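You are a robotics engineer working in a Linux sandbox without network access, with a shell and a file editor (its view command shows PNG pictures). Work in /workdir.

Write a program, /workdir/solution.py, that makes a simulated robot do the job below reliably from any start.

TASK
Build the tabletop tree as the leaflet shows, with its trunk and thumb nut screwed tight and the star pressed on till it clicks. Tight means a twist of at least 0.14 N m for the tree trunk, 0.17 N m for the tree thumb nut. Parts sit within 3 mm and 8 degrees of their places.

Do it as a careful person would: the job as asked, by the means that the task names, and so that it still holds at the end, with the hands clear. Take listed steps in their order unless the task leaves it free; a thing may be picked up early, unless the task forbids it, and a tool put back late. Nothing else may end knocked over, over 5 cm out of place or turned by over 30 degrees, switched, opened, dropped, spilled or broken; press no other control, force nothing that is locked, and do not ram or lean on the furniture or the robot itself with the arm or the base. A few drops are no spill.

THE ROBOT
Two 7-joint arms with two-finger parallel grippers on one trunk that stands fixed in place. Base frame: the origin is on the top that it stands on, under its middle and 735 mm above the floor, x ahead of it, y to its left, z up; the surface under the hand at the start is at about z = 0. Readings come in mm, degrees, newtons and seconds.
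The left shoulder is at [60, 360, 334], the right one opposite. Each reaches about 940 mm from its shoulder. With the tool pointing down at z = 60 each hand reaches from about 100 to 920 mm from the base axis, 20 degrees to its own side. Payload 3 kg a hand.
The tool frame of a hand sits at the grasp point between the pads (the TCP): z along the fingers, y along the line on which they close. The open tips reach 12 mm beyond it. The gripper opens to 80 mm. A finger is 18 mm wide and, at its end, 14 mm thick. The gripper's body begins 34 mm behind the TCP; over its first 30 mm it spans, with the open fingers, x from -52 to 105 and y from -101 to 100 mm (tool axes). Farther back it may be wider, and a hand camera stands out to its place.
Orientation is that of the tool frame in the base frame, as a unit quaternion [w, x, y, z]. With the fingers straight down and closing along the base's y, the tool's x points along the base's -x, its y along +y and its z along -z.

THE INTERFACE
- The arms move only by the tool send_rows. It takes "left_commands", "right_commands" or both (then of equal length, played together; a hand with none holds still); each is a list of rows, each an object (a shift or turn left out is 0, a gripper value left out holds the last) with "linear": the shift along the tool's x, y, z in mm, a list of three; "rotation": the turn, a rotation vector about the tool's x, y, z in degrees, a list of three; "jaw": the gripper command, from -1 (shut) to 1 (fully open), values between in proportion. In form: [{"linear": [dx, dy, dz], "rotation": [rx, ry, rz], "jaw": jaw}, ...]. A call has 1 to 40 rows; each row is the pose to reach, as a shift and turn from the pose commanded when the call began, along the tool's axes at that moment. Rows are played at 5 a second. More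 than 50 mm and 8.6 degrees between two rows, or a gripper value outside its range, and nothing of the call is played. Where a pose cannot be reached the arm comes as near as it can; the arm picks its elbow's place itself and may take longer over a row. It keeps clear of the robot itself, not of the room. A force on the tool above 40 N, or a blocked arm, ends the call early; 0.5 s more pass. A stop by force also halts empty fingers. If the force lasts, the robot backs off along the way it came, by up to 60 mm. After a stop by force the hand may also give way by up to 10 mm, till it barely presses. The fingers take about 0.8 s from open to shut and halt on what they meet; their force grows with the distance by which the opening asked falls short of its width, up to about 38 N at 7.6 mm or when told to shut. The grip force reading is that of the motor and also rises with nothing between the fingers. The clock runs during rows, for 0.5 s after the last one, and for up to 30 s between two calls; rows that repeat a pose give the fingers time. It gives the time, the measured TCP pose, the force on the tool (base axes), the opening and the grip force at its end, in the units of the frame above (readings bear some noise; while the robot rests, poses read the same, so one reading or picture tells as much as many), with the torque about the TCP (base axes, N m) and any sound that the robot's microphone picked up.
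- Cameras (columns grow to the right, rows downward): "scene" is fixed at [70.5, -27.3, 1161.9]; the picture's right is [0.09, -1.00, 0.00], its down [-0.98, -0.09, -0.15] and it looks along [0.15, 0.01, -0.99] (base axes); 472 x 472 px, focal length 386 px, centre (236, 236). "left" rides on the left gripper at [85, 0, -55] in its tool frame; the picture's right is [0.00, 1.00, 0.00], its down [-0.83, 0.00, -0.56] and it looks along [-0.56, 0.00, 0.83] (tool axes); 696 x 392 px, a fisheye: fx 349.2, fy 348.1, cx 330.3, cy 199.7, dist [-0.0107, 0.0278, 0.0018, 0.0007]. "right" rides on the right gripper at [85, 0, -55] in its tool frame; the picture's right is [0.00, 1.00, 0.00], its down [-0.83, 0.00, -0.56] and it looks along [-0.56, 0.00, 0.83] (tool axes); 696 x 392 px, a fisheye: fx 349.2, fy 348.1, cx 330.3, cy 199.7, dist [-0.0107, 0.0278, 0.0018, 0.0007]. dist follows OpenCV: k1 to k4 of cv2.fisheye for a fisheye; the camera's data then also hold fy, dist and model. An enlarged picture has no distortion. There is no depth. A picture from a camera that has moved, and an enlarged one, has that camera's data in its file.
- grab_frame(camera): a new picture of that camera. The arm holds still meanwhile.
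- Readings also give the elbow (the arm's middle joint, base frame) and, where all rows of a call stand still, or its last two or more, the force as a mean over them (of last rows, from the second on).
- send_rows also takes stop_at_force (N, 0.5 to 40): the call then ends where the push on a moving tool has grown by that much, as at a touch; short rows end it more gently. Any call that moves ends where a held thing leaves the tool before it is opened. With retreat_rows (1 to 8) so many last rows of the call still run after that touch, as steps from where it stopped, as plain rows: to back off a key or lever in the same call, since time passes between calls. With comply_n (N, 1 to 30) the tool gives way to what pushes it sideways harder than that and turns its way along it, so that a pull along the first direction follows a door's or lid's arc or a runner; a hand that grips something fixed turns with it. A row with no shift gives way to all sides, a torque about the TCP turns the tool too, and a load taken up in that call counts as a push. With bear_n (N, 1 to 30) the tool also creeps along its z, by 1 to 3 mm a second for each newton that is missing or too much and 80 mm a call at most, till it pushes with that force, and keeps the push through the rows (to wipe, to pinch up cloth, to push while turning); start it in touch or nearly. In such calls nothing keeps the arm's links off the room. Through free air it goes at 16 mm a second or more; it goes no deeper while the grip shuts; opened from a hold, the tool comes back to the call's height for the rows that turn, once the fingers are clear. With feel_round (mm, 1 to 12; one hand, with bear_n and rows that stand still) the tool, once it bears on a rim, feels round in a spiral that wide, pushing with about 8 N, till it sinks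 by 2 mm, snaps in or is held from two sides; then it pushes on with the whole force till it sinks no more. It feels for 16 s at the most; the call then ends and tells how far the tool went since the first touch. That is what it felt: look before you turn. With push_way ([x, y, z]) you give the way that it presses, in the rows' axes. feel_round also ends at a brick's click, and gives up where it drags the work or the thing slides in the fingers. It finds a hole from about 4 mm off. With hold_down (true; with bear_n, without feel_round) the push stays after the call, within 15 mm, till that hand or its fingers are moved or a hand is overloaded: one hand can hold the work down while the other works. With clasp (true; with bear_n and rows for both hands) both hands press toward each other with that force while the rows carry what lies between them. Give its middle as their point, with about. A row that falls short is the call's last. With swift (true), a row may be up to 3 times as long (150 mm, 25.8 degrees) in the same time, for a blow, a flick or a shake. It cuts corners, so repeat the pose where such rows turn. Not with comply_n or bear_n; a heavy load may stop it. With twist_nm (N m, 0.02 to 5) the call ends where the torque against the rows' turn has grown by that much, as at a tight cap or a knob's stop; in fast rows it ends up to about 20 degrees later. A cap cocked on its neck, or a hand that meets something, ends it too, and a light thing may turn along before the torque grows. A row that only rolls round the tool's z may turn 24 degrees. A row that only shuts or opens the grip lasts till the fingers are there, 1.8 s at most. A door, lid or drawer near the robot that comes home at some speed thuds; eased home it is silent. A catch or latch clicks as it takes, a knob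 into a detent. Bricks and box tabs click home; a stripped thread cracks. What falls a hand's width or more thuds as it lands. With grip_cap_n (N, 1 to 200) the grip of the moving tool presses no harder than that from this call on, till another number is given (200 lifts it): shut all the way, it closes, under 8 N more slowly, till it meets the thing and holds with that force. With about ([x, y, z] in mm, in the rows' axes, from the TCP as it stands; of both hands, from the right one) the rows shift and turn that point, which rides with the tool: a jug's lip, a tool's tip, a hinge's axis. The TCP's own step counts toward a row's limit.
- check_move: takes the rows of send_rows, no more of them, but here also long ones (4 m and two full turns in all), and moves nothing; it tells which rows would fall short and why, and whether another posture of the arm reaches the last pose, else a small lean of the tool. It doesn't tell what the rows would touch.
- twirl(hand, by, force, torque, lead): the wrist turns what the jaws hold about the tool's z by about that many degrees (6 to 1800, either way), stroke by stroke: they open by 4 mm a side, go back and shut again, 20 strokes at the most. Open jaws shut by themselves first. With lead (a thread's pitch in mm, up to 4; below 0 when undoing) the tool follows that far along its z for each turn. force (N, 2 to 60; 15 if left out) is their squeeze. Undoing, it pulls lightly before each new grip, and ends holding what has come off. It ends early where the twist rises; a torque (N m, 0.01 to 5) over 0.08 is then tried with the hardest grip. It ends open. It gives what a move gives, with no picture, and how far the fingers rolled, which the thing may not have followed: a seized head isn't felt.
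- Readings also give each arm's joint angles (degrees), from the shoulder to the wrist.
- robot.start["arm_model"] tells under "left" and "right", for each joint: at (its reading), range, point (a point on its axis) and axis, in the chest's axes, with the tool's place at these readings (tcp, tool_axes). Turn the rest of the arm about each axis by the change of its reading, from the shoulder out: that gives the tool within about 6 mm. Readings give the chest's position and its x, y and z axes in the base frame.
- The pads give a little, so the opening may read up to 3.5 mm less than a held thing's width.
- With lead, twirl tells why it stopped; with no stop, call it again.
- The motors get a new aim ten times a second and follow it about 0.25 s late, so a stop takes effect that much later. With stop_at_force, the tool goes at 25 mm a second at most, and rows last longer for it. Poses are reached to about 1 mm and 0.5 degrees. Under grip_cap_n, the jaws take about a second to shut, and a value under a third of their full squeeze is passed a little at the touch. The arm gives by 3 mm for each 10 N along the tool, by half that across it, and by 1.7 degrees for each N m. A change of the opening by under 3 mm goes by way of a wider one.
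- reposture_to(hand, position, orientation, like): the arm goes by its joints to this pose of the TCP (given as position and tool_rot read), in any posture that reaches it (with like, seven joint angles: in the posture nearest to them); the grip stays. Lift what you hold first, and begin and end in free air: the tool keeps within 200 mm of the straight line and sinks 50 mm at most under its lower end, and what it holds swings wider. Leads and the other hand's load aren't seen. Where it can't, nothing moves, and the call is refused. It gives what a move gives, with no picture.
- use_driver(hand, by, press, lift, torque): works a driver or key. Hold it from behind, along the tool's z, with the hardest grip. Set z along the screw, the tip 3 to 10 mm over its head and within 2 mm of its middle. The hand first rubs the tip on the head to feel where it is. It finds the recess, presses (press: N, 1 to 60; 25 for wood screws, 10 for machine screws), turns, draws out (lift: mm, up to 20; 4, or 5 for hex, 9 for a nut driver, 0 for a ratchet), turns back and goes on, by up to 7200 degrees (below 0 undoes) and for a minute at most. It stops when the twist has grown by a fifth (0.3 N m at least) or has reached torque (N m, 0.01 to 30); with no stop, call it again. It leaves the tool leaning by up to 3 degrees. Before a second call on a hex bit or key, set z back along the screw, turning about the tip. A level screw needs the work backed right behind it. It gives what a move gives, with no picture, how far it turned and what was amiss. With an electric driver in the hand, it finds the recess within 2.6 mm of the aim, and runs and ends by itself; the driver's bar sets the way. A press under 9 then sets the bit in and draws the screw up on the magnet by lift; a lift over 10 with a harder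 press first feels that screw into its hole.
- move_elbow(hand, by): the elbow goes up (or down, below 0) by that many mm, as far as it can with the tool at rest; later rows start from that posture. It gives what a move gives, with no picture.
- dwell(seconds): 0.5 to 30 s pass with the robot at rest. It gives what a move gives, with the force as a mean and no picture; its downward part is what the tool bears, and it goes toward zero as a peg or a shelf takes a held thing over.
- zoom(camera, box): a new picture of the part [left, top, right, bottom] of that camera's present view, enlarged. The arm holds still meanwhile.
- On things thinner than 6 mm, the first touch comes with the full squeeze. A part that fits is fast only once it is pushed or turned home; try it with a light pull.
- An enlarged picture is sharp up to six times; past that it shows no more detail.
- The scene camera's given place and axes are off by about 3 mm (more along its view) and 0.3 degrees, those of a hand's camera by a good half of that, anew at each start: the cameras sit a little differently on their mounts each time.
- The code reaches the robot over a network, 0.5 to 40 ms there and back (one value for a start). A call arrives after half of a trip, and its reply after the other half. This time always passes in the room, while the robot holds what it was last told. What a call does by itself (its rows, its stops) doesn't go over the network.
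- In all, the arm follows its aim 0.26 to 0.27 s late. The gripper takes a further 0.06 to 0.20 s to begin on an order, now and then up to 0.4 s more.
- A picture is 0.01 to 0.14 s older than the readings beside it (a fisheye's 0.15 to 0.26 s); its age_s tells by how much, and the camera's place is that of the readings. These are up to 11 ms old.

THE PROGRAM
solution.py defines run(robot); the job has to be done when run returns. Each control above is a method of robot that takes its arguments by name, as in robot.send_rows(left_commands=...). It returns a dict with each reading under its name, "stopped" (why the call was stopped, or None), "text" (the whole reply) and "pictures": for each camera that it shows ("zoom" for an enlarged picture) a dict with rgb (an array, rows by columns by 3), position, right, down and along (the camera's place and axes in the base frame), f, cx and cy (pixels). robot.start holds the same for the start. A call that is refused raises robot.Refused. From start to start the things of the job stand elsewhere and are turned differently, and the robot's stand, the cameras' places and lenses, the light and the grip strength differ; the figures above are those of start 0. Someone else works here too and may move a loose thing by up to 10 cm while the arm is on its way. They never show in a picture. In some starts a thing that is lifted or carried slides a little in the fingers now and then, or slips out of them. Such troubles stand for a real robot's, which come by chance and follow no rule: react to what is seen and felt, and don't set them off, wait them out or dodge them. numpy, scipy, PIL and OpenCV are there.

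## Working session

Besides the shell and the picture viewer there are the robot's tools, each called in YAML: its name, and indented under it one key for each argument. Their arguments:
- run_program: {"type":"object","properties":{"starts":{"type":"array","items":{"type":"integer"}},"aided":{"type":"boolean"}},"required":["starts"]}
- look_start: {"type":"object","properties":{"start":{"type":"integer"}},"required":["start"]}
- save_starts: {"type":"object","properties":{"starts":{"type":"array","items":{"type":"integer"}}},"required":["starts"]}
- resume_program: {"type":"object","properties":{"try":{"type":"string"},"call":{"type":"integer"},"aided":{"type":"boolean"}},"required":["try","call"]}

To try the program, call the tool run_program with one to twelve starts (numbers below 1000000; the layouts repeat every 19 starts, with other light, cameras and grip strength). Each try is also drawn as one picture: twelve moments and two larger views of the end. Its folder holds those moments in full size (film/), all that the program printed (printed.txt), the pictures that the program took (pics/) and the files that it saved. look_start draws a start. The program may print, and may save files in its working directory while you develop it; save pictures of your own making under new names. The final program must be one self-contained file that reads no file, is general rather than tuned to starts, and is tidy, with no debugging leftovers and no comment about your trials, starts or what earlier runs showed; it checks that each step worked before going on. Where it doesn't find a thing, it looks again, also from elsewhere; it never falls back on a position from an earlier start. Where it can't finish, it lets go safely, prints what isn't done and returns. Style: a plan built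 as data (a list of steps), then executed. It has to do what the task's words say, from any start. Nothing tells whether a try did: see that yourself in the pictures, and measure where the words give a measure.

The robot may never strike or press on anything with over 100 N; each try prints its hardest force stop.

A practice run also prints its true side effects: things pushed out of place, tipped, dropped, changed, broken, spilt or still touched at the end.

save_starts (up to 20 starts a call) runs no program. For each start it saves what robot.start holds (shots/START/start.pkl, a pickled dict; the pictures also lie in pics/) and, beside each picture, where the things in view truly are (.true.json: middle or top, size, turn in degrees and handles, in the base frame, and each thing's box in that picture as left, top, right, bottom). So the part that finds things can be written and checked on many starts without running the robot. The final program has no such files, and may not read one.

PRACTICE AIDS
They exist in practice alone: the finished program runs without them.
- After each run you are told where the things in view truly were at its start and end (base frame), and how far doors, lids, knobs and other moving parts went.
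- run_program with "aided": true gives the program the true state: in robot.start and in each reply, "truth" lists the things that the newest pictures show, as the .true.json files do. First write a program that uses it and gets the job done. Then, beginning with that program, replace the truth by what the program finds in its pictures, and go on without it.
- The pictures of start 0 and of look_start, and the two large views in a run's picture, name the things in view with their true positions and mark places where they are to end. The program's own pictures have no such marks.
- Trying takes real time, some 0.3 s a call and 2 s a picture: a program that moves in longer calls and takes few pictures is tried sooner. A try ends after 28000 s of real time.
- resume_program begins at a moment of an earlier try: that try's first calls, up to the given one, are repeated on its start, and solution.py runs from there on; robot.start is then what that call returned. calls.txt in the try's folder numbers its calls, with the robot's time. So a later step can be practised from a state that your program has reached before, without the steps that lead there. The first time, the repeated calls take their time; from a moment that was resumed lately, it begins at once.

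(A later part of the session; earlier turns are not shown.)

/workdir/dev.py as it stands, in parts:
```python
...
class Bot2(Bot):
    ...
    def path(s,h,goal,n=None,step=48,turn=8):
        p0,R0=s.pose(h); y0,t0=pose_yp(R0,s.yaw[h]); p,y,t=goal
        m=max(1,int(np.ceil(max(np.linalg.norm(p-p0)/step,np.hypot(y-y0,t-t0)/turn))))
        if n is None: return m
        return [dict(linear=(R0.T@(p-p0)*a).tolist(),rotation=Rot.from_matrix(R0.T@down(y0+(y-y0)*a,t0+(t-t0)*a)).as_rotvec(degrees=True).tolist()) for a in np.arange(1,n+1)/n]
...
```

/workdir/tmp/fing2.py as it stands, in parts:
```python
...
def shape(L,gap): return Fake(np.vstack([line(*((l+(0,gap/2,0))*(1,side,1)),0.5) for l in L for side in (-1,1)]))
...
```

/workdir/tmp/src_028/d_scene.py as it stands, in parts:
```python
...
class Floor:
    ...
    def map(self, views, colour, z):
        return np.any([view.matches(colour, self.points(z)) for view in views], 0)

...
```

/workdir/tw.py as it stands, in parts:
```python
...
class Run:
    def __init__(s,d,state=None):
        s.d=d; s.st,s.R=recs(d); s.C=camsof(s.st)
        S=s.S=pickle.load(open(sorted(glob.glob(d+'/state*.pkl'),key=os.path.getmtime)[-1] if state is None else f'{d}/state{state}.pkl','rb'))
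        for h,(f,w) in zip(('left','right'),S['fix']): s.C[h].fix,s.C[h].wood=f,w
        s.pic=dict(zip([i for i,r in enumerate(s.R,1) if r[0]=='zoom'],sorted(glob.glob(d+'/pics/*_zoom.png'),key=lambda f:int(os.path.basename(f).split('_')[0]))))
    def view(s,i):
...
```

run_program:
  starts: [300,301,302,303,304,305,306,307]

```text
start 300: the program ran to its end; ended at 1691 s after 1000 calls; force stops 0; side effects: none; picture: runs/028_start300/film.png
truly, at the start (base frame, mm): tree collar middle [448.0, 119.0, 19.0], turned 5.0 degrees; longest dark bough middle [507.0, 213.0, 22.0], turned 84.0 degrees; longest pale bough middle [496.0, -325.0, 22.0], turned -113.0 degrees; wooden bead middle [340.0, 189.0, 16.0], turned 13.0 degrees; long dark bough middle [154.0, 113.0, 13.0], turned 87.0 degrees; long pale bough middle [221.0, -93.0, 22.0], turned 177.0 degrees; wooden bead middle [222.0, 39.0, 16.0], turned -14.0 degrees; short dark bough middle [593.0, 212.0, 22.0], turned 144.0 degrees; short pale bough middle [271.0, -352.0, 22.0], turned 121.0 degrees; wooden bead middle [526.0, -85.0, 16.0], turned -157.0 degrees; shortest dark bough middle [332.0, 294.0, 22.0], turned -73.0 degrees; shortest pale bough middle [363.0, -212.0, 22.0], turned -18.0 degrees; tree trunk middle [540.0, -190.0, 108.0], turned -90.0 degrees; tree thumb nut middle [285.0, -22.0, 14.0], turned 44.0 degrees; tree star middle [270.0, -240.0, 45.0], turned -90.0 degrees; leaflet middle [684.0, -60.0, 142.0], turned -90.0 degrees
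truly, at the end (base frame, mm): tree collar middle [419.0, -58.0, 45.0], turned -26.0 degrees; longest dark bough middle [421.0, -59.0, 76.0], turned 90.0 degrees; longest pale bough middle [421.0, -59.0, 76.0], turned 0.0 degrees; wooden bead middle [420.0, -59.0, 96.0], turned 0.0 degrees; long dark bough middle [421.0, -59.0, 116.0], turned 90.0 degrees; long pale bough middle [421.0, -59.0, 116.0], turned 0.0 degrees; wooden bead middle [421.0, -59.0, 136.0], turned 11.0 degrees; short dark bough middle [421.0, -59.0, 156.0], turned 89.0 degrees; short pale bough middle [421.0, -59.0, 156.0], turned 179.0 degrees; wooden bead middle [421.0, -59.0, 176.0], turned -54.0 degrees; shortest dark bough middle [421.0, -59.0, 196.0], turned -92.0 degrees; shortest pale bough middle [421.0, -59.0, 196.0], turned 178.0 degrees; tree trunk middle [421.0, -59.0, 134.0], turned 31.0 degrees; tree thumb nut middle [421.0, -59.0, 214.0], turned -172.0 degrees; tree star middle [421.0, -59.0, 250.0], turned -90.0 degrees
collar: the hand met something
long dark bough: the long dark bough has left the fingers
The tree is built.

start 301: the program ran to its end; ended at 1893 s after 1101 calls; force stops 0; side effects: none; picture: runs/028_start301/film.png
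truly, at the start (base frame, mm): tree collar middle [490.0, 69.0, 19.0], turned -46.0 degrees; longest dark bough middle [409.0, 135.0, 22.0], turned -100.0 degrees; longest pale bough middle [419.0, -470.0, 22.0], turned 93.0 degrees; wooden bead middle [295.0, 167.0, 16.0], turned -12.0 degrees; long dark bough middle [357.0, 59.0, 22.0], turned -97.0 degrees; long pale bough middle [394.0, -310.0, 22.0], turned 28.0 degrees; wooden bead middle [214.0, -199.0, 16.0], turned -87.0 degrees; short dark bough middle [592.0, 185.0, 22.0], turned 23.0 degrees; short pale bough middle [312.0, -469.0, 22.0], turned -90.0 degrees; wooden bead middle [261.0, 102.0, 16.0], turned -124.0 degrees; shortest dark bough middle [486.0, 159.0, 22.0], turned 57.0 degrees; shortest pale bough middle [500.0, -397.0, 22.0], turned -99.0 degrees; tree trunk middle [540.0, -240.0, 108.0], turned -90.0 degrees; tree thumb nut middle [155.0, -215.0, 5.0], turned -63.0 degrees; tree star middle [270.0, -290.0, 45.0], turned -90.0 degrees; round log base middle [420.0, -110.0, 27.0], turned -90.0 degrees
truly, at the end (base frame, mm): tree collar middle [423.0, -112.0, 45.0], turned -69.0 degrees; longest dark bough middle [422.0, -112.0, 76.0], turned -89.0 degrees; longest pale bough middle [422.0, -112.0, 76.0], turned -180.0 degrees; long dark bough middle [422.0, -112.0, 116.0], turned -90.0 degrees; long pale bough middle [422.0, -112.0, 116.0], turned -180.0 degrees; short dark bough middle [421.0, -112.0, 156.0], turned -91.0 degrees; short pale bough middle [421.0, -112.0, 156.0], turned -1.0 degrees; wooden bead middle [422.0, -111.0, 176.0], turned -110.0 degrees; shortest dark bough middle [422.0, -111.0, 196.0], turned 90.0 degrees; shortest pale bough middle [422.0, -111.0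, 196.0], turned -1.0 degrees; tree trunk middle [422.0, -111.0, 134.0], turned 30.0 degrees; tree thumb nut middle [422.0, -111.0, 214.0], turned 8.0 degrees; tree star middle [422.0, -111.0, 250.0], turned -90.0 degrees
trunk: the trunk has left the fingers
trunk: the trunk is not where it was
trunk: reposture_to was refused: it found no way there; nothing moved
trunk: it sits badly in the fingers
shortest pale bough: the shortest pale bough is not where it was
The tree is built.

start 302: the program ran to its end; ended at 1717 s after 996 calls; force stops 0; side effects: none; picture: runs/028_start302/film.png
truly, at the start (base frame, mm): tree collar middle [490.0, 20.0, 19.0], turned -90.0 degrees; longest dark bough middle [322.0, 254.0, 22.0], turned -1.0 degrees; longest pale bough middle [410.0, -375.0, 22.0], turned -90.0 degrees; wooden bead middle [162.0, -100.0, 16.0], turned 124.0 degrees; long dark bough middle [566.0, 173.0, 22.0], turned -18.0 degrees; long pale bough middle [345.0, -341.0, 22.0], turned 102.0 degrees; wooden bead middle [413.0, 73.0, 16.0], turned -34.0 degrees; short dark bough middle [318.0, 164.0, 22.0], turned 112.0 degrees; short pale bough middle [230.0, -419.0, 22.0], turned 59.0 degrees; wooden bead middle [210.0, 65.0, 16.0], turned -2.0 degrees; shortest dark bough middle [139.0, 63.0, 10.0], turned -78.0 degrees; shortest pale bough middle [491.0, -393.0, 22.0], turned 76.0 degrees; tree trunk middle [490.0, -240.0, 108.0], turned -90.0 degrees; tree thumb nut middle [295.0, -266.0, 14.0], turned -95.0 degrees; tree star middle [220.0, -290.0, 45.0], turned -90.0 degrees; leaflet middle [634.0, -110.0, 142.0], turned -90.0 degrees
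truly, at the end (base frame, mm): tree collar middle [371.0, -111.0, 45.0], turned -43.0 degrees; longest dark bough middle [371.0, -111.0, 76.0], turned 90.0 degrees; longest pale bough middle [371.0, -111.0, 76.0], turned 0.0 degrees; long dark bough middle [371.0, -111.0, 116.0], turned -90.0 degrees; long pale bough middle [372.0, -111.0, 116.0], turned 180.0 degrees; wooden bead middle [371.0, -112.0, 176.0], turned 136.0 degrees; short dark bough middle [372.0, -112.0, 156.0], turned 89.0 degrees; short pale bough middle [371.0, -112.0, 156.0], turned -1.0 degrees; shortest dark bough middle [372.0, -112.0, 196.0], turned -91.0 degrees; shortest pale bough middle [372.0, -112.0, 196.0], turned 179.0 degrees; tree trunk middle [371.0, -112.0, 134.0], turned 22.0 degrees; tree thumb nut middle [371.0, -112.0, 214.0], turned 22.0 degrees; tree star middle [371.0, -112.0, 250.0], turned -90.0 degrees
longest pale bough: the longest pale bough has left the fingers
short pale bough: the left hand fell short
shortest dark bough: the shortest dark bough has left the fingers
The tree is built.

start 303: the program ran to its end; ended at 1840 s after 944 calls; force stops 0; side effects: none; picture: runs/028_start303/film.png
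truly, at the start (base frame, mm): tree collar middle [438.0, -16.0, 19.0], turned 12.0 degrees; longest dark bough middle [350.0, 105.0, 22.0], turned -90.0 degrees; longest pale bough middle [410.0, -425.0, 22.0], turned -90.0 degrees; wooden bead middle [122.0, 17.0, 7.0], turned 133.0 degrees; long dark bough middle [224.0, 133.0, 22.0], turned 155.0 degrees; long pale bough middle [533.0, -439.0, 22.0], turned 178.0 degrees; wooden bead middle [97.0, -114.0, 7.0], turned 109.0 degrees; short dark bough middle [479.0, 190.0, 22.0], turned 98.0 degrees; short pale bough middle [319.0, -456.0, 22.0], turned -179.0 degrees; wooden bead middle [304.0, -301.0, 16.0], turned 173.0 degrees; shortest dark bough middle [178.0, -132.0, 22.0], turned 171.0 degrees; shortest pale bough middle [521.0, -484.0, 22.0], turned 5.0 degrees; tree trunk middle [490.0, -290.0, 108.0], turned -90.0 degrees; tree thumb nut middle [247.0, 36.0, 14.0], turned 115.0 degrees; tree star middle [220.0, -340.0, 45.0], turned -90.0 degrees; leaflet middle [634.0, -160.0, 142.0], turned -90.0 degrees
truly, at the end (base frame, mm): tree collar middle [369.0, -157.0, 45.0], turned 9.0 degrees; longest dark bough middle [369.0, -159.0, 76.0], turned -90.0 degrees; longest pale bough middle [369.0, -159.0, 76.0], turned 0.0 degrees; wooden bead middle [369.0, -158.0, 176.0], turned 61.0 degrees; long dark bough middle [368.0, -158.0, 116.0], turned -90.0 degrees; long pale bough middle [369.0, -158.0, 116.0], turned 0.0 degrees; wooden bead middle [368.0, -158.0, 96.0], turned -31.0 degrees; short dark bough middle [368.0, -158.0, 156.0], turned 89.0 degrees; short pale bough middle [368.0, -158.0, 156.0], turned 179.0 degrees; wooden bead middle [369.0, -158.0, 136.0], turned 0.0 degrees; shortest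 dark bough middle [368.0, -158.0, 196.0], turned 89.0 degrees; shortest pale bough middle [368.0, -158.0, 196.0], turned 179.0 degrees; tree trunk middle [368.0, -158.0, 134.0], turned 13.0 degrees; tree thumb nut middle [368.0, -158.0, 214.0], turned 154.0 degrees; tree star middle [368.0, -158.0, 250.0], turned -90.0 degrees
trunk: the right hand fell short
longest dark bough: the longest dark bough is not where it was
The tree is built.

start 304: the program ran to its end; ended at 3190 s after 2143 calls; force stops 5, the hardest at 58 N; side effects: none; picture: runs/028_start304/film.png
truly, at the start (base frame, mm): tree collar middle [557.0, 133.0, 19.0], turned -65.0 degrees; longest dark bough middle [372.0, 149.0, 22.0], turned 86.0 degrees; longest pale bough middle [428.0, -481.0, 22.0], turned -122.0 degrees; wooden bead middle [128.0, 81.0, 7.0], turned -86.0 degrees; long dark bough middle [290.0, 105.0, 22.0], turned -90.0 degrees; long pale bough middle [290.0, -425.0, 22.0], turned -90.0 degrees; wooden bead middle [228.0, 166.0, 16.0], turned -114.0 degrees; short dark bough middle [248.0, -77.0, 22.0], turned 85.0 degrees; short pale bough middle [396.0, -320.0, 22.0], turned -54.0 degrees; wooden bead middle [189.0, -135.0, 16.0], turned 143.0 degrees; shortest dark bough middle [434.0, 9.0, 22.0], turned -179.0 degrees; shortest pale bough middle [216.0, -429.0, 22.0], turned 77.0 degrees; tree trunk middle [490.0, -290.0, 108.0], turned -90.0 degrees; tree thumb nut middle [188.0, 79.0, 14.0], turned 27.0 degrees; tree star middle [220.0, -340.0, 45.0], turned -90.0 degrees; leaflet middle [634.0, -160.0, 142.0], turned -90.0 degrees
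truly, at the end (base frame, mm): tree collar middle [392.0, -130.0, 45.0], turned 130.0 degrees; longest dark bough middle [392.0, -130.0, 76.0], turned 69.0 degrees; longest pale bough middle [391.0, -130.0, 76.0], turned -21.0 degrees; wooden bead middle [392.0, -129.0, 96.0], turned 174.0 degrees; long dark bough middle [391.0, -129.0, 116.0], turned -136.0 degrees; long pale bough middle [468.0, -230.0, 22.0], turned 0.0 degrees; wooden bead middle [434.0, 69.0, 20.0], turned 45.0 degrees; short dark bough middle [217.0, -292.0, 32.0], turned 155.0 degrees; short pale bough middle [217.0, -292.0, 32.0], turned 67.0 degrees; wooden bead middle [369.0, -634.0, 11.0], turned 167.0 degrees; shortest dark bough middle [150.0, -258.0, 17.0], turned 17.0 degrees; shortest pale bough middle [151.0, -258.0, 14.0], turned -74.0 degrees; tree trunk middle [391.0, -129.0, 134.0], turned 29.0 degrees; tree thumb nut middle [120.0, -288.0, 5.0], turned 44.0 degrees; tree star middle [317.0, 14.0, 37.0], turned -135.0 degrees
collar: the right arm was stopped: stopped (right hand): the force on the tool passed its limit at 40 N (the readings are from after the stop); the commanded pose is now the measured one
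longest dark bough: no room for the hand
longest pale bough: the hand met something
shortest pale bough: the fingers shut to 0.3 mm, not on 14 mm
shortest pale bough: the left hand fell short
thumb nut: it does not get tight
thumb nut: it does not get tight
thumb nut: it does not get tight
thumb nut: the right arm was stopped: stopped in row 4 (right hand): the force on the tool passed its limit at 40 N (the readings are from after the stop); the commanded pose is now the measured one
thumb nut: the right arm was stopped: stopped in row 5 (right hand): the force on the tool passed its limit at 40 N (the readings are from after the stop); the commanded pose is now the measured one
thumb nut: the right arm was stopped: stopped in row 5 (right hand): the force on the tool passed its limit at 58 N (the readings are from after the stop); the commanded pose is now the measured one
thumb nut: the right arm was stopped: stopped in row 4 (right hand): the force on the tool passed its limit at 40 N (the readings are from after the stop); the commanded pose is now the measured one
shortest pale bough: it is not on the tree
shortest dark bough: it is not on the tree
shortest dark bough: it is not on the tree
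shortest dark bough: the shortest dark bough is not to be seen
shortest dark bough: it is not on the tree
shortest dark bough: the shortest dark bough is not to be seen
shortest dark bough: the shortest dark bough is not to be seen
shortest dark bough: the shortest dark bough is not to be seen
shortest dark bough: the shortest dark bough is not to be seen
Not done: shortest dark bough, shortest pale bough, thumb nut, star

start 305: the program ran to its end; ended at 1891 s after 1093 calls; force stops 0; side effects: none; picture: runs/028_start305/film.png
truly, at the start (base frame, mm): tree collar middle [249.0, -42.0, 19.0], turned -109.0 degrees; longest dark bough middle [403.0, 159.0, 22.0], turned 147.0 degrees; longest pale bough middle [415.0, -254.0, 22.0], turned 98.0 degrees; wooden bead middle [178.0, -133.0, 16.0], turned 49.0 degrees; long dark bough middle [218.0, 240.0, 22.0], turned -142.0 degrees; long pale bough middle [248.0, -407.0, 22.0], turned -93.0 degrees; wooden bead middle [78.0, -228.0, 7.0], turned -130.0 degrees; short dark bough middle [362.0, 47.0, 22.0], turned -7.0 degrees; short pale bough middle [131.0, -183.0, 19.0], turned 176.0 degrees; wooden bead middle [297.0, -296.0, 16.0], turned 40.0 degrees; shortest dark bough middle [495.0, -74.0, 22.0], turned 66.0 degrees; shortest pale bough middle [354.0, -246.0, 22.0], turned 73.0 degrees; tree trunk middle [490.0, -190.0, 108.0], turned -90.0 degrees; tree thumb nut middle [143.0, 64.0, 5.0], turned -135.0 degrees; tree star middle [220.0, -240.0, 45.0], turned -90.0 degrees; leaflet middle [634.0, -60.0, 142.0], turned -90.0 degrees
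truly, at the end (base frame, mm): tree collar middle [373.0, -62.0, 45.0], turned -131.0 degrees; longest dark bough middle [373.0, -63.0, 76.0], turned -90.0 degrees; longest pale bough middle [372.0, -63.0, 76.0], turned -180.0 degrees; long dark bough middle [373.0, -62.0, 116.0], turned 90.0 degrees; long pale bough middle [373.0, -62.0, 116.0], turned -180.0 degrees; wooden bead middle [373.0, -63.0, 176.0], turned -56.0 degrees; short dark bough middle [373.0, -62.0, 156.0], turned 89.0 degrees; short pale bough middle [374.0, -62.0, 156.0], turned -1.0 degrees; wooden bead middle [373.0, -62.0, 136.0], turned 158.0 degrees; shortest dark bough middle [373.0, -63.0, 196.0], turned 89.0 degrees; shortest pale bough middle [373.0, -63.0, 196.0], turned -1.0 degrees; tree trunk middle [373.0, -62.0, 134.0], turned 29.0 degrees; tree thumb nut middle [373.0, -62.0, 214.0], turned -165.0 degrees; tree star middle [373.0, -62.0, 250.0], turned -90.0 degrees
longest dark bough: the longest dark bough has left the fingers
longest pale bough: no room for the hand
short dark bough: the short dark bough is not where it was
The tree is built.

start 306: the program ran to its end; ended at 1488 s after 838 calls; force stops 0; side effects: none; picture: runs/028_start306/film.png
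truly, at the start (base frame, mm): tree collar middle [540.0, 170.0, 19.0], turned -90.0 degrees; longest dark bough middle [400.0, 305.0, 22.0], turned -90.0 degrees; longest pale bough middle [473.0, -290.0, 22.0], turned -81.0 degrees; wooden bead middle [237.0, -33.0, 16.0], turned 39.0 degrees; long dark bough middle [610.0, 335.0, 22.0], turned -142.0 degrees; long pale bough middle [293.0, -261.0, 22.0], turned -167.0 degrees; wooden bead middle [130.0, 106.0, 7.0], turned -79.0 degrees; short dark bough middle [482.0, 404.0, 22.0], turned 100.0 degrees; short pale bough middle [400.0, -225.0, 22.0], turned -90.0 degrees; wooden bead middle [240.0, 147.0, 16.0], turned -95.0 degrees; shortest dark bough middle [292.0, 392.0, 22.0], turned 20.0 degrees; shortest pale bough middle [584.0, -296.0, 22.0], turned 8.0 degrees; tree trunk middle [540.0, -90.0, 108.0], turned -90.0 degrees; tree thumb nut middle [285.0, 195.0, 14.0], turned 150.0 degrees; tree star middle [270.0, -140.0, 45.0], turned -90.0 degrees; leaflet middle [684.0, 40.0, 142.0], turned -90.0 degrees
truly, at the end (base frame, mm): tree collar middle [421.0, 40.0, 45.0], turned -15.0 degrees; longest dark bough middle [421.0, 40.0, 76.0], turned -90.0 degrees; longest pale bough middle [421.0, 39.0, 76.0], turned 0.0 degrees; wooden bead middle [421.0, 40.0, 176.0], turned -7.0 degrees; long dark bough middle [420.0, 40.0, 116.0], turned 90.0 degrees; long pale bough middle [420.0, 40.0, 116.0], turned 180.0 degrees; wooden bead middle [421.0, 40.0, 96.0], turned 49.0 degrees; short dark bough middle [421.0, 40.0, 156.0], turned 89.0 degrees; short pale bough middle [421.0, 41.0, 156.0], turned -1.0 degrees; wooden bead middle [421.0, 41.0, 136.0], turned -141.0 degrees; shortest dark bough middle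 [421.0, 40.0, 196.0], turned 89.0 degrees; shortest pale bough middle [421.0, 40.0, 196.0], turned 178.0 degrees; tree trunk middle [421.0, 40.0, 134.0], turned 12.0 degrees; tree thumb nut middle [421.0, 40.0, 214.0], turned 178.0 degrees; tree star middle [421.0, 40.0, 250.0], turned -90.0 degrees
The tree is built.

start 307: the program ran to its end; ended at 1595 s after 944 calls; force stops 0; side effects: none; picture: runs/028_start307/film.png
truly, at the start (base frame, mm): tree collar middle [511.0, 42.0, 19.0], turned 175.0 degrees; longest dark bough middle [366.0, 251.0, 22.0], turned -57.0 degrees; longest pale bough middle [460.0, -375.0, 22.0], turned -90.0 degrees; wooden bead middle [312.0, -38.0, 16.0], turned -93.0 degrees; long dark bough middle [294.0, 77.0, 22.0], turned 35.0 degrees; long pale bough middle [195.0, -227.0, 21.0], turned -180.0 degrees; wooden bead middle [527.0, -116.0, 16.0], turned -148.0 degrees; short dark bough middle [592.0, 157.0, 22.0], turned -164.0 degrees; short pale bough middle [225.0, -383.0, 22.0], turned -4.0 degrees; wooden bead middle [527.0, -63.0, 16.0], turned 91.0 degrees; shortest dark bough middle [490.0, 129.0, 22.0], turned 89.0 degrees; shortest pale bough middle [271.0, -438.0, 22.0], turned 168.0 degrees; tree trunk middle [540.0, -240.0, 108.0], turned -90.0 degrees; tree thumb nut middle [222.0, -84.0, 14.0], turned -96.0 degrees; tree star middle [270.0, -290.0, 45.0], turned -90.0 degrees; leaflet middle [684.0, -110.0, 142.0], turned -90.0 degrees
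truly, at the end (base frame, mm): tree collar middle [419.0, -109.0, 45.0], turned 68.0 degrees; longest dark bough middle [420.0, -110.0, 76.0], turned -91.0 degrees; longest pale bough middle [420.0, -110.0, 76.0], turned -1.0 degrees; wooden bead middle [421.0, -109.0, 176.0], turned -85.0 degrees; long dark bough middle [421.0, -110.0, 116.0], turned 90.0 degrees; long pale bough middle [421.0, -110.0, 116.0], turned -180.0 degrees; wooden bead middle [421.0, -110.0, 96.0], turned -40.0 degrees; short dark bough middle [421.0, -110.0, 156.0], turned 89.0 degrees; short pale bough middle [421.0, -110.0, 156.0], turned -1.0 degrees; wooden bead middle [421.0, -110.0, 136.0], turned -26.0 degrees; shortest dark bough middle [421.0, -109.0, 196.0], turned 89.0 degrees; shortest pale bough middle [421.0, -109.0, 196.0], turned 179.0 degrees; tree trunk middle [420.0, -109.0, 134.0], turned 6.0 degrees; tree thumb nut middle [420.0, -109.0, 214.0], turned -1.0 degrees; tree star middle [420.0, -109.0, 250.0], turned -90.0 degrees
long pale bough: it could not be gripped where it lay
bead: the fingers shut to 0.2 mm, not on 24 mm
The tree is built.
```

```bash
cd /workdir && ls runs/028_start304 runs/028_start304/film && ls runs/028_start304/pics | wc -l && head -c 1500 runs/028_start304/calls.txt; ls -la --time-style=full-iso runs/ | tail -n 10; uptime
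```

```text
runs/028_start304:
calls.txt
film
film.png
pics
printed.txt
solution.py

runs/028_start304/film:
00_0s.png
01_52s.png
02_137s.png
03_303s.png
04_462s.png
05_710s.png
06_1079s.png
07_1331s.png
08_1642s.png
09_2042s.png
10_2643s.png
11_3190s.png
1040
1 1.7 s reposture_to
2 3.2 s reposture_to
3 4.2 s send_rows
4 6.1 s reposture_to
5 7.0 s send_rows
6 8.0 s dwell
7 8.0 s zoom
8 8.1 s zoom
9 8.2 s zoom
10 8.2 s zoom
11 10.1 s reposture_to
12 11.1 s send_rows
13 12.1 s dwell
14 12.1 s zoom
15 12.1 s zoom
16 14.0 s reposture_to
17 14.9 s send_rows
18 17.6 s reposture_to
19 19.2 s send_rows
20 20.2 s dwell
21 20.2 s zoom
22 20.3 s zoom
23 20.4 s zoom
24 20.4 s zoom
25 22.4 s reposture_to
26 23.3 s send_rows
27 24.3 s dwell
28 24.3 s zoom
29 24.3 s zoom
30 33.7 s send_rows
31 35.4 s reposture_to
32 36.9 s reposture_to
33 37.8 s send_rows
34 38.8 s dwell
35 38.8 s zoom
36 40.0 s send_rows
37 41.0 s dwell
38 41.0 s zoom
39 43.7 s send_rows
40 45.6 s send_rows
41 48.0 s send_rows
42 49.1 s send_rows
43 50.2 s send_rows
44 51.7 s send_rows
45 54.9 s reposture_to
46 55.8 s send_rows
47 56.8 s dwell
48 56.8 s zoom
49 58.0 s send_rows
50 59.0 s dwell
51 59.0 s zoom
52 62.2 s reposture_to
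53 64.5 s reposture_to
54 65.4 s send_rows
55 67.5 s reposture_to
56 69.2 s reposture_to
57 70.6 s send_rows
58 74.2 s send_rows
59 76.4 s send_rows
60 78.9 s reposture_to
61 81.2 s reposture_to
62 82.2 s send_rows
63 83.2 s dwell
64 83.2 s zoom
65 84.9 s send_rows
66 86.6 s send_rows
67 87.5 s send_rows
68 90.3 s send_rows
69 91.2 s send_rows
70 92.5 s send_rows
71 111.3 s twirl
72 116.0 s send_rows
73 117.2 s send_rows
74 118.3 s send_rows
75 137.2 s twirl
76 141.9 s send_rows
77 143.0 s send_rows
78 144.1 s send_rows
79 163.6 s twirl
80 167.9 s senddrwxr-xr-x  4 agent agent 4096 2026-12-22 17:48:11.503600197 +0000 026_start221
drwxr-xr-x  4 agent agent 4096 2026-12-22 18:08:12.343650846 +0000 027_start221
drwxr-xr-x  4 agent agent 4096 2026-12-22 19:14:42.291819136 +0000 028_start300
drwxr-xr-x  4 agent agent 4096 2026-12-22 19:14:06.743817636 +0000 028_start301
drwxr-xr-x  4 agent agent 4096 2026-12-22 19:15:10.707820334 +0000 028_start302
drwxr-xr-x  4 agent agent 4096 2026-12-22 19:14:03.031817480 +0000 028_start303
drwxr-xr-x  4 agent agent 4096 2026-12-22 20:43:02.404042686 +0000 028_start304
drwxr-xr-x  4 agent agent 4096 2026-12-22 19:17:42.915826754 +0000 028_start305
drwxr-xr-x  4 agent agent 4096 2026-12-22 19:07:49.263801715 +0000 028_start306
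drwxr-xr-x  4 agent agent 4096 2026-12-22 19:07:02.903799759 +0000 028_start307
 20:55:16 up  8:45,  0 users,  load average: 0.00, 0.00, 0.00
```

View /workdir/runs/028_start304/film.png

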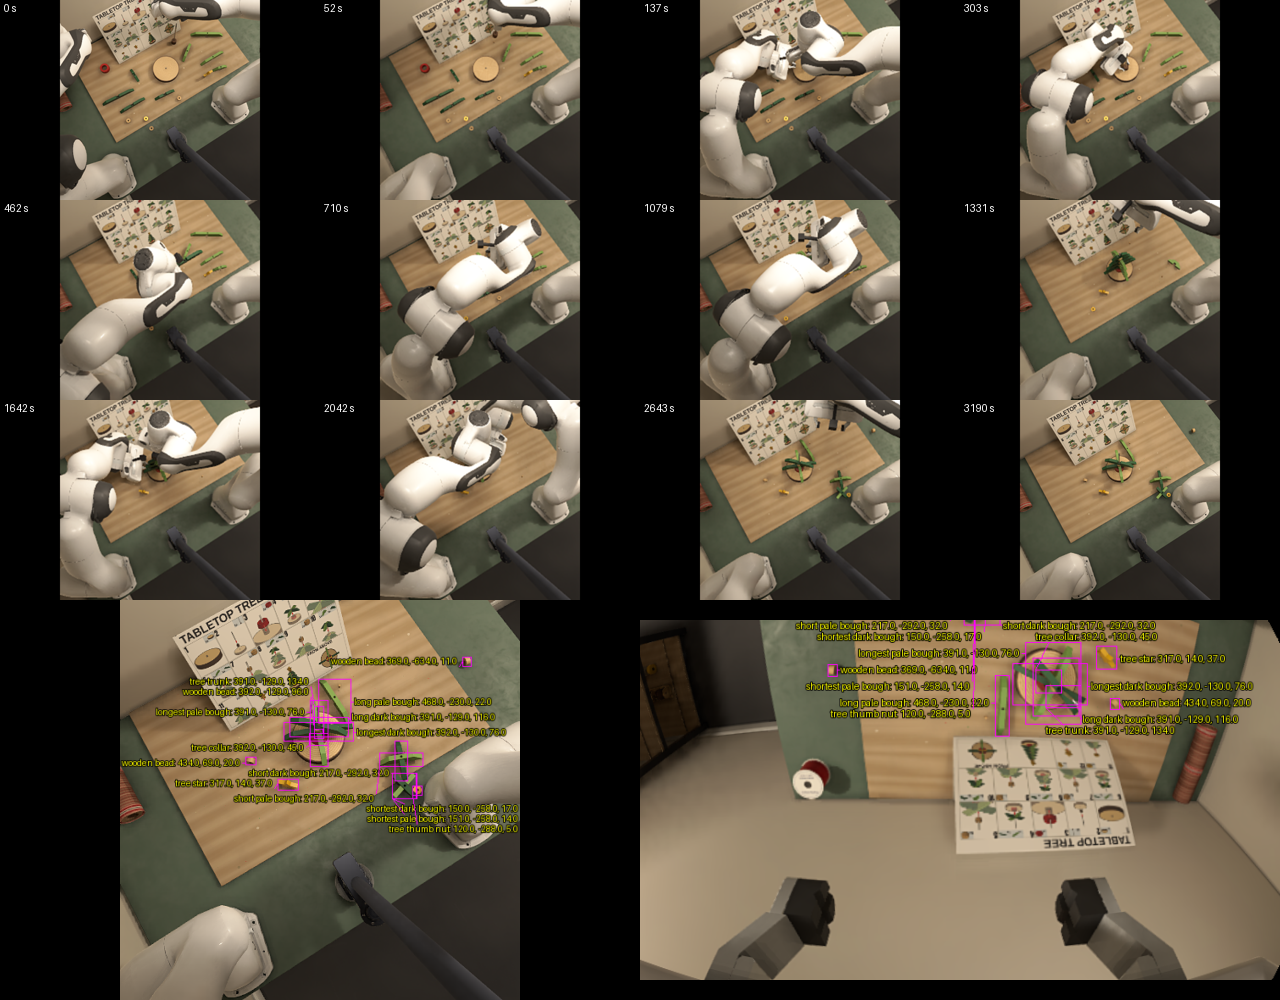

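```bash
cd /workdir && ls runs/028_start304/pics | head -8; cat runs/028_start304/pics/$(ls runs/028_start304/pics | grep json | sed -n 10p); echo; cat runs/028_start304/printed.txt | head -5; python3 - <<'E'
L=[l.split() for l in open('/workdir/runs/028_start304/calls.txt')]
# compress
out=[];prev=None
for l in L:
    n,t,name=l[0],float(l[1]),l[3]
    if 1280<t<2500: out.append('%s:%.0f%s'%(n,t,{'send_rows':'s','zoom':'Z','dwell':'d','reposture_to':'r','twirl':'TWIRL','move_elbow':'E'}.get(name,name)))
print(' '.join(out))
print(L[0],L[-1], set(len(l) for l in L))
E
cat tmp/ends.py
```

```text
000_left.json
000_left.png
000_right.json
000_right.png
000_scene.json
000_scene.png
008_zoom.json
008_zoom.png
{"position": [489.6, -229.5, 519.4], "right": [0.0002, 1.0, -0.0024], "down": [0.9833, 0.0002, 0.1821], "along": [0.1821, -0.0024, -0.9833], "f": 1243.3, "cx": 1028.6, "cy": -217.9, "age_s": 0.195}
collar: the right arm was stopped: stopped (right hand): the force on the tool passed its limit at 40 N (the readings are from after the stop); the commanded pose is now the measured one
longest dark bough: no room for the hand
longest pale bough: the hand met something
shortest pale bough: the fingers shut to 0.3 mm, not on 14 mm
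shortest pale bough: the left hand fell short
805:1280s 806:1283s 807:1284s 808:1285s 809:1286s 810:1290s 811:1292s 812:1294r 813:1296r 814:1298s 815:1299d 816:1299Z 817:1300s 818:1303s 819:1304s 820:1307r 821:1310r 822:1311s 823:1312d 824:1312Z 825:1312Z 826:1315r 827:1317r 828:1318s 829:1319d 830:1319Z 831:1319Z 832:1321r 833:1323r 834:1324s 835:1325d 836:1325Z 837:1325Z 838:1327r 839:1328s 840:1331r 841:1332s 842:1333d 843:1333Z 844:1333Z 845:1335r 846:1338r 847:1338s 848:1340d 849:1340Z 850:1340Z 851:1342r 852:1344r 853:1344s 854:1346d 855:1346Z 856:1346Z 857:1360s 858:1362r 859:1363s 860:1364d 861:1364Z 862:1365s 863:1366d 864:1366Z 865:1368s 866:1370s 867:1372s 868:1373s 869:1374s 870:1376s 871:1379r 872:1381r 873:1382s 874:1383d 875:1383Z 876:1384d 877:1384Z 878:1384Z 879:1387r 880:1390r 881:1391s 882:1392s 883:1396s 884:1397s 885:1398s 886:1399s 887:1402r 888:1405r 889:1406s 890:1407r 891:1409r 892:1410s 893:1410d 894:1410Z 895:1412s 896:1414r 897:1415s 898:1416d 899:1416Z 900:1417Z 901:1418d 902:1418Z 903:1418Z 904:1421s 905:1423s 906:1424s 907:1426s 908:1427d 909:1427Z 910:1427Z 911:1433s 912:1435s 913:1436s 914:1438s 915:1439d 916:1439Z 917:1441s 918:1442d 919:1442Z 920:1445r 921:1447r 922:1448s 923:1450s 924:1452r 925:1454r 926:1455d 927:1455Z 928:1456s 929:1457d 930:1457Z 931:1459s 932:1462s 933:1464s 934:1465s 935:1466s 936:1468s 937:1471r 938:1472s 939:1473d 940:1473Z 941:1474s 942:1475d 943:1475Z 944:1477s 945:1480r 946:1482r 947:1483s 948:1484r 949:1486r 950:1488s 951:1491s 952:1493s 953:1496r 954:1498r 955:1499s 956:1500d 957:1500Z 958:1501s 959:1503s 960:1504s 961:1507s 962:1511s 963:1512s 964:1531TWIRL 965:1536s 966:1537s 967:1538s 968:1558TWIRL 969:1563s 970:1564s 971:1565s 972:1566s 973:1568s 974:1574s 975:1575s 976:1576s 977:1578s 978:1579s 979:1585s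 980:1586s 981:1588s 982:1589s 983:1590s 984:1596s 985:1597s 986:1599s 987:1600s 988:1602s 989:1608s 990:1608s 991:1610s 992:1612s 993:1613s 994:1619s 995:1620s 996:1622s 997:1623s 998:1625s 999:1631s 1000:1632s 1001:1634s 1002:1634s 1003:1636s 1004:1642s 1005:1643s 1006:1645s 1007:1646s 1008:1648s 1009:1654s 1010:1655s 1011:1656s 1012:1658r 1013:1660r 1014:1661s 1015:1662s 1016:1663s 1017:1665r 1018:1666r 1019:1668s 1020:1670r 1021:1670s 1022:1672d 1023:1672Z 1024:1672Z 1025:1674r 1026:1675s 1027:1676d 1028:1676Z 1029:1676Z 1030:1678r 1031:1679s 1032:1681r 1033:1682s 1034:1683d 1035:1683Z 1036:1683Z 1037:1685r 1038:1686s 1039:1687d 1040:1687Z 1041:1687Z 1042:1691r 1043:1692s 1044:1694r 1045:1696r 1046:1697d 1047:1697Z 1048:1698s 1049:1699d 1050:1699Z 1051:1701r 1052:1703r 1053:1704s 1054:1706r 1055:1708s 1056:1711s 1057:1713s 1058:1716r 1059:1718r 1060:1720s 1061:1726s 1062:1746TWIRL 1063:1750s 1064:1752s 1065:1753s 1066:1772TWIRL 1067:1777s 1068:1778s 1069:1779s 1070:1780s 1071:1781s 1072:1783s 1073:1789s 1074:1790s 1075:1792s 1076:1793s 1077:1795s 1078:1800s 1079:1802s 1080:1803s 1081:1805s 1082:1807s 1083:1812s 1084:1814s 1085:1815s 1086:1817s 1087:1818s 1088:1824s 1089:1825s 1090:1827s 1091:1828s 1092:1830s 1093:1836s 1094:1837s 1095:1839s 1096:1840s 1097:1842s 1098:1847s 1099:1848s 1100:1850s 1101:1851s 1102:1853s 1103:1859s 1104:1860s 1105:1862s 1106:1863s 1107:1864s 1108:1870s 1109:1871s 1110:1872s 1111:1874r 1112:1876r 1113:1877s 1114:1878s 1115:1880s 1116:1882r 1117:1883s 1118:1885r 1119:1887s 1120:1888d 1121:1888Z 1122:1888Z 1123:1890r 1124:1891s 1125:1892d 1126:1892Z 1127:1892Z 1128:1895r 1129:1897s 1130:1898d 1131:1898Z 1132:1898Z 1133:1900r 1134:1901s 1135:1903r 1136:1904s 1137:1905d 1138:1905Z 1139:1905Z 1140:1908r 1141:1908s 1142:1910d 1143:1910Z 1144:1910Z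 1145:1912r 1146:1912s 1147:1913d 1148:1913Z 1149:1913Z 1150:1918r 1151:1919s 1152:1922r 1153:1924r 1154:1925d 1155:1925Z 1156:1926s 1157:1927d 1158:1927Z 1159:1931r 1160:1932r 1161:1933s 1162:1935r 1163:1937s 1164:1940s 1165:1943s 1166:1944r 1167:1946r 1168:1948s 1169:1954s 1170:1973TWIRL 1171:1978s 1172:1979s 1173:1980s 1174:2000TWIRL 1175:2004s 1176:2006s 1177:2006s 1178:2026TWIRL 1179:2031s 1180:2032s 1181:2033s 1182:2034s 1183:2035s 1184:2036s 1185:2042s 1186:2043s 1187:2045s 1188:2046s 1189:2048s 1190:2054s 1191:2055s 1192:2056s 1193:2057s 1194:2059s 1195:2065s 1196:2066s 1197:2068s 1198:2069s 1199:2070s 1200:2076s 1201:2077s 1202:2079s 1203:2080s 1204:2082s 1205:2088s 1206:2089s 1207:2091s 1208:2092s 1209:2093s 1210:2099s 1211:2100s 1212:2102s 1213:2103s 1214:2105s 1215:2111s 1216:2112s 1217:2113s 1218:2114s 1219:2116s 1220:2122s 1221:2123s 1222:2124s 1223:2126r 1224:2127r 1225:2128s 1226:2129s 1227:2131s 1228:2133r 1229:2134s 1230:2136r 1231:2138s 1232:2139d 1233:2139Z 1234:2139Z 1235:2141r 1236:2143r 1237:2144s 1238:2145d 1239:2145Z 1240:2145Z 1241:2147r 1242:2149r 1243:2150s 1244:2151d 1245:2151Z 1246:2151Z 1247:2153r 1248:2154s 1249:2157r 1250:2158s 1251:2159d 1252:2159Z 1253:2159Z 1254:2163r 1255:2164s 1256:2165d 1257:2165Z 1258:2165Z 1259:2168r 1260:2169s 1261:2170d 1262:2170Z 1263:2170Z 1264:2175r 1265:2176s 1266:2178r 1267:2179r 1268:2180s 1269:2181d 1270:2181Z 1271:2183s 1272:2184d 1273:2184Z 1274:2186r 1275:2188r 1276:2189s 1277:2191r 1278:2192s 1279:2193s 1280:2195s 1281:2196s 1282:2197s 1283:2199r 1284:2200s 1285:2202r 1286:2203s 1287:2204d 1288:2204Z 1289:2204Z 1290:2207r 1291:2208s 1292:2209d 1293:2209Z 1294:2209Z 1295:2211r 1296:2212s 1297:2215r 1298:2217s 1299:2218d 1300:2218Z 1301:2218Z 1302:2220r 1303:2221s 1304:2222d 1305:2222Z 1306:2222Z 1307:2227r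 1308:2228s 1309:2230r 1310:2232r 1311:2234s 1312:2234d 1313:2234Z 1314:2236s 1315:2237d 1316:2237Z 1317:2239r 1318:2241r 1319:2242s 1320:2244r 1321:2245s 1322:2246s 1323:2248s 1324:2249s 1325:2250s 1326:2253r 1327:2254s 1328:2257r 1329:2259s 1330:2260d 1331:2260Z 1332:2260Z 1333:2262r 1334:2263s 1335:2264d 1336:2264Z 1337:2264Z 1338:2266r 1339:2267s 1340:2268d 1341:2268Z 1342:2268Z 1343:2271r 1344:2272s 1345:2275r 1346:2277s 1347:2278d 1348:2278Z 1349:2278Z 1350:2280r 1351:2281s 1352:2282d 1353:2282Z 1354:2282Z 1355:2284r 1356:2285s 1357:2286d 1358:2286Z 1359:2286Z 1360:2292r 1361:2293s 1362:2294r 1363:2296r 1364:2297s 1365:2298d 1366:2298Z 1367:2299s 1368:2300d 1369:2300Z 1370:2304r 1371:2305r 1372:2307s 1373:2309r 1374:2310s 1375:2311s 1376:2313s 1377:2314s 1378:2315s 1379:2317r 1380:2318s 1381:2321r 1382:2322s 1383:2323d 1384:2323Z 1385:2323Z 1386:2327r 1387:2328s 1388:2328d 1389:2328Z 1390:2328Z 1391:2330r 1392:2332r 1393:2333s 1394:2334d 1395:2334Z 1396:2334Z 1397:2336r 1398:2337s 1399:2340r 1400:2342s 1401:2343d 1402:2343Z 1403:2343Z 1404:2346r 1405:2347s 1406:2348d 1407:2348Z 1408:2348Z 1409:2351r 1410:2352r 1411:2353s 1412:2354d 1413:2354Z 1414:2354Z 1415:2358r 1416:2360s 1417:2361r 1418:2363r 1419:2364s 1420:2365d 1421:2365Z 1422:2366s 1423:2367d 1424:2367Z 1425:2370r 1426:2372r 1427:2373s 1428:2375r 1429:2376s 1430:2378s 1431:2380s 1432:2381s 1433:2382s 1434:2384r 1435:2385s 1436:2388r 1437:2389s 1438:2390d 1439:2390Z 1440:2390Z 1441:2392r 1442:2393s 1443:2394d 1444:2394Z 1445:2394Z 1446:2396r 1447:2397s 1448:2400r 1449:2401s 1450:2402d 1451:2402Z 1452:2402Z 1453:2404r 1454:2405s 1455:2406d 1456:2406Z 1457:2406Z 1458:2414r 1459:2415d 1460:2415Z 1461:2417s 1462:2418d 1463:2418Z 1464:2420s 1465:2421d 1466:2421Z 1467:2422s 1468:2423d 1469:2423Z 1470:2426r 1471:2429r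 1472:2430s 1473:2433r 1474:2434s 1475:2435d 1476:2435Z 1477:2435Z 1478:2438r 1479:2439s 1480:2440d 1481:2440Z 1482:2440Z 1483:2442r 1484:2443s 1485:2444d 1486:2444Z 1487:2444Z 1488:2446r 1489:2449r 1490:2451s 1491:2452d 1492:2452Z 1493:2452Z 1494:2454r 1495:2455s 1496:2456d 1497:2456Z 1498:2456Z 1499:2458r 1500:2459s 1501:2460d 1502:2460Z 1503:2460Z 1504:2466r 1505:2467s 1506:2469r 1507:2471r 1508:2472s 1509:2473d 1510:2473Z 1511:2474s 1512:2475d 1513:2475Z 1514:2477s 1515:2478d 1516:2478Z 1517:2479s 1518:2480d 1519:2480Z 1520:2485r 1521:2486s 1522:2487d 1523:2487Z 1524:2487Z 1525:2491r 1526:2492s 1527:2493d 1528:2493Z 1529:2493Z 1530:2495r 1531:2496r 1532:2497s 1533:2498d 1534:2498Z 1535:2498Z
['1', '1.7', 's', 'reposture_to'] ['2143', '3189.9', 's', 'send_rows'] {4}
import sys,glob,cv2,numpy as np
ims=[]
for d in sorted(sum((glob.glob('/workdir/runs/%s*'%a) for a in sys.argv[2:]),[])):
    F=sorted(glob.glob(d+'/film/*.png')); n=int(sys.argv[1])
    a,b=[cv2.resize(cv2.imread(f),(n,n),interpolation=cv2.INTER_AREA) for f in (F[0],F[-1])]
    cv2.putText(b,d.split('/')[-1],(2,n-6),0,0.45,(0,255,255),1,cv2.LINE_AA); ims.append(b)
c=1400//n
while len(ims)%c: ims.append(0*ims[0])
cv2.imwrite('/workdir/tmp/m.png',np.vstack([np.hstack(ims[i:i+c]) for i in range(0,len(ims),c)]))
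```

```bash
cd /workdir && cat > tmp/pv.py <<'E'
"""pv.py size RUN ids... -> tmp/m.png"""
import sys,cv2,numpy as np,glob,json
n=int(sys.argv[1]); d=glob.glob('/workdir/runs/*%s*'%sys.argv[2])[0]; ims=[]
ids=[]
for a in sys.argv[3:]:
    if ':' in a: lo,hi=map(int,a.split(':')); ids+=[i for i in range(lo,hi+1) if glob.glob(d+'/pics/%03d_zoom.png'%i)]
    else: ids.append(int(a))
for i in ids:
    im=cv2.imread(d+'/pics/%03d_zoom.png'%i); j=json.load(open(d+'/pics/%03d_zoom.json'%i))
    s=n/max(im.shape[:2]); im=cv2.resize(im,None,fx=s,fy=s,interpolation=cv2.INTER_AREA); o=np.zeros((n,n,3),np.uint8); o[:im.shape[0],:im.shape[1]]=im[:n,:n]
    cv2.putText(o,'%d %s'%(i,np.round(j['position']).astype(int).tolist()),(2,n-6),0,0.45,(0,255,255),1,cv2.LINE_AA); ims.append(o)
c=1400//n
while len(ims)%c: ims.append(0*ims[0])
cv2.imwrite('/workdir/tmp/m.png',np.vstack([np.hstack(ims[i:i+c]) for i in range(0,len(ims),c)]))
E
ls runs/028_start304/pics | grep zoom.png | sort -n | awk -F_ '$1>885 && $1<1060 {printf $1" "}'; python3 tmp/pv.py 280 028_start304 893:960 1044:1052
```

```text
889 890 897 898 903 904 909 910 915 918 929 931 932 949 954 955 957 958 964 965 971 974 982 985 995 998 1013 
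```

View /workdir/tmp/m.png

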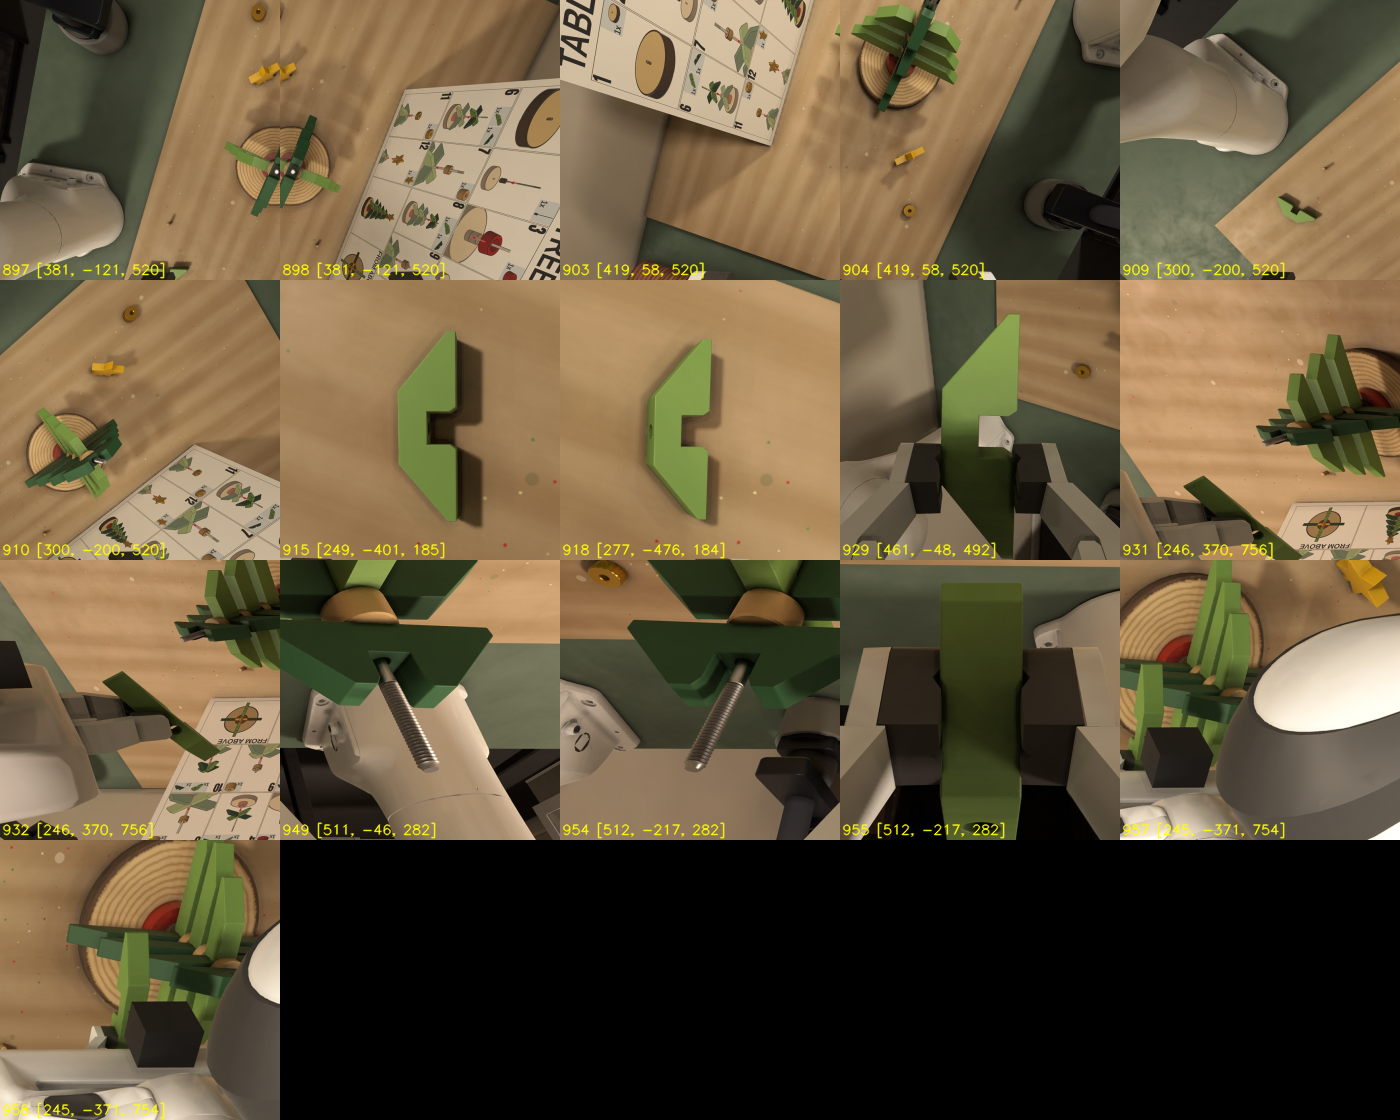

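```bash
cd /workdir && cat > tmp/pv.py <<'E'
"""pv.py size RUN calls(a:b)... -> tmp/m.png"""
import sys,cv2,numpy as np,glob,json,os
n=int(sys.argv[1]); d=glob.glob('/workdir/runs/*%s*'%sys.argv[2])[0]; ims=[]
L=[l.split() for l in open(d+'/calls.txt')]
Z=dict(zip([int(l[0]) for l in L if l[3]=='zoom'],sorted(glob.glob(d+'/pics/*_zoom.png'),key=lambda f:int(os.path.basename(f).split('_')[0]))))
ids=[]
for a in sys.argv[3:]:
    if ':' in a: lo,hi=map(int,a.split(':')); ids+=[i for i in range(lo,hi+1) if i in Z]
    else: ids.append(int(a))
for i in ids:
    im=cv2.imread(Z[i]); j=json.load(open(Z[i][:-3]+'json'))
    s=n/max(im.shape[:2]); im=cv2.resize(im,None,fx=s,fy=s,interpolation=cv2.INTER_AREA); o=np.zeros((n,n,3),np.uint8); o[:im.shape[0],:im.shape[1]]=im[:n,:n]
    cv2.putText(o,'%d %ss %s'%(i,L[i-1][1],np.round(j['position']).astype(int).tolist()),(2,n-6),0,0.42,(0,255,255),1,cv2.LINE_AA); ims.append(o)
c=1400//n
while len(ims)%c: ims.append(0*ims[0])
cv2.imwrite('/workdir/tmp/m.png',np.vstack([np.hstack(ims[i:i+c]) for i in range(0,len(ims),c)]))
E
python3 tmp/pv.py 280 028_start304 908:960 1044:1052 1150:1160 1254:1275
```

```text
(no output)
```

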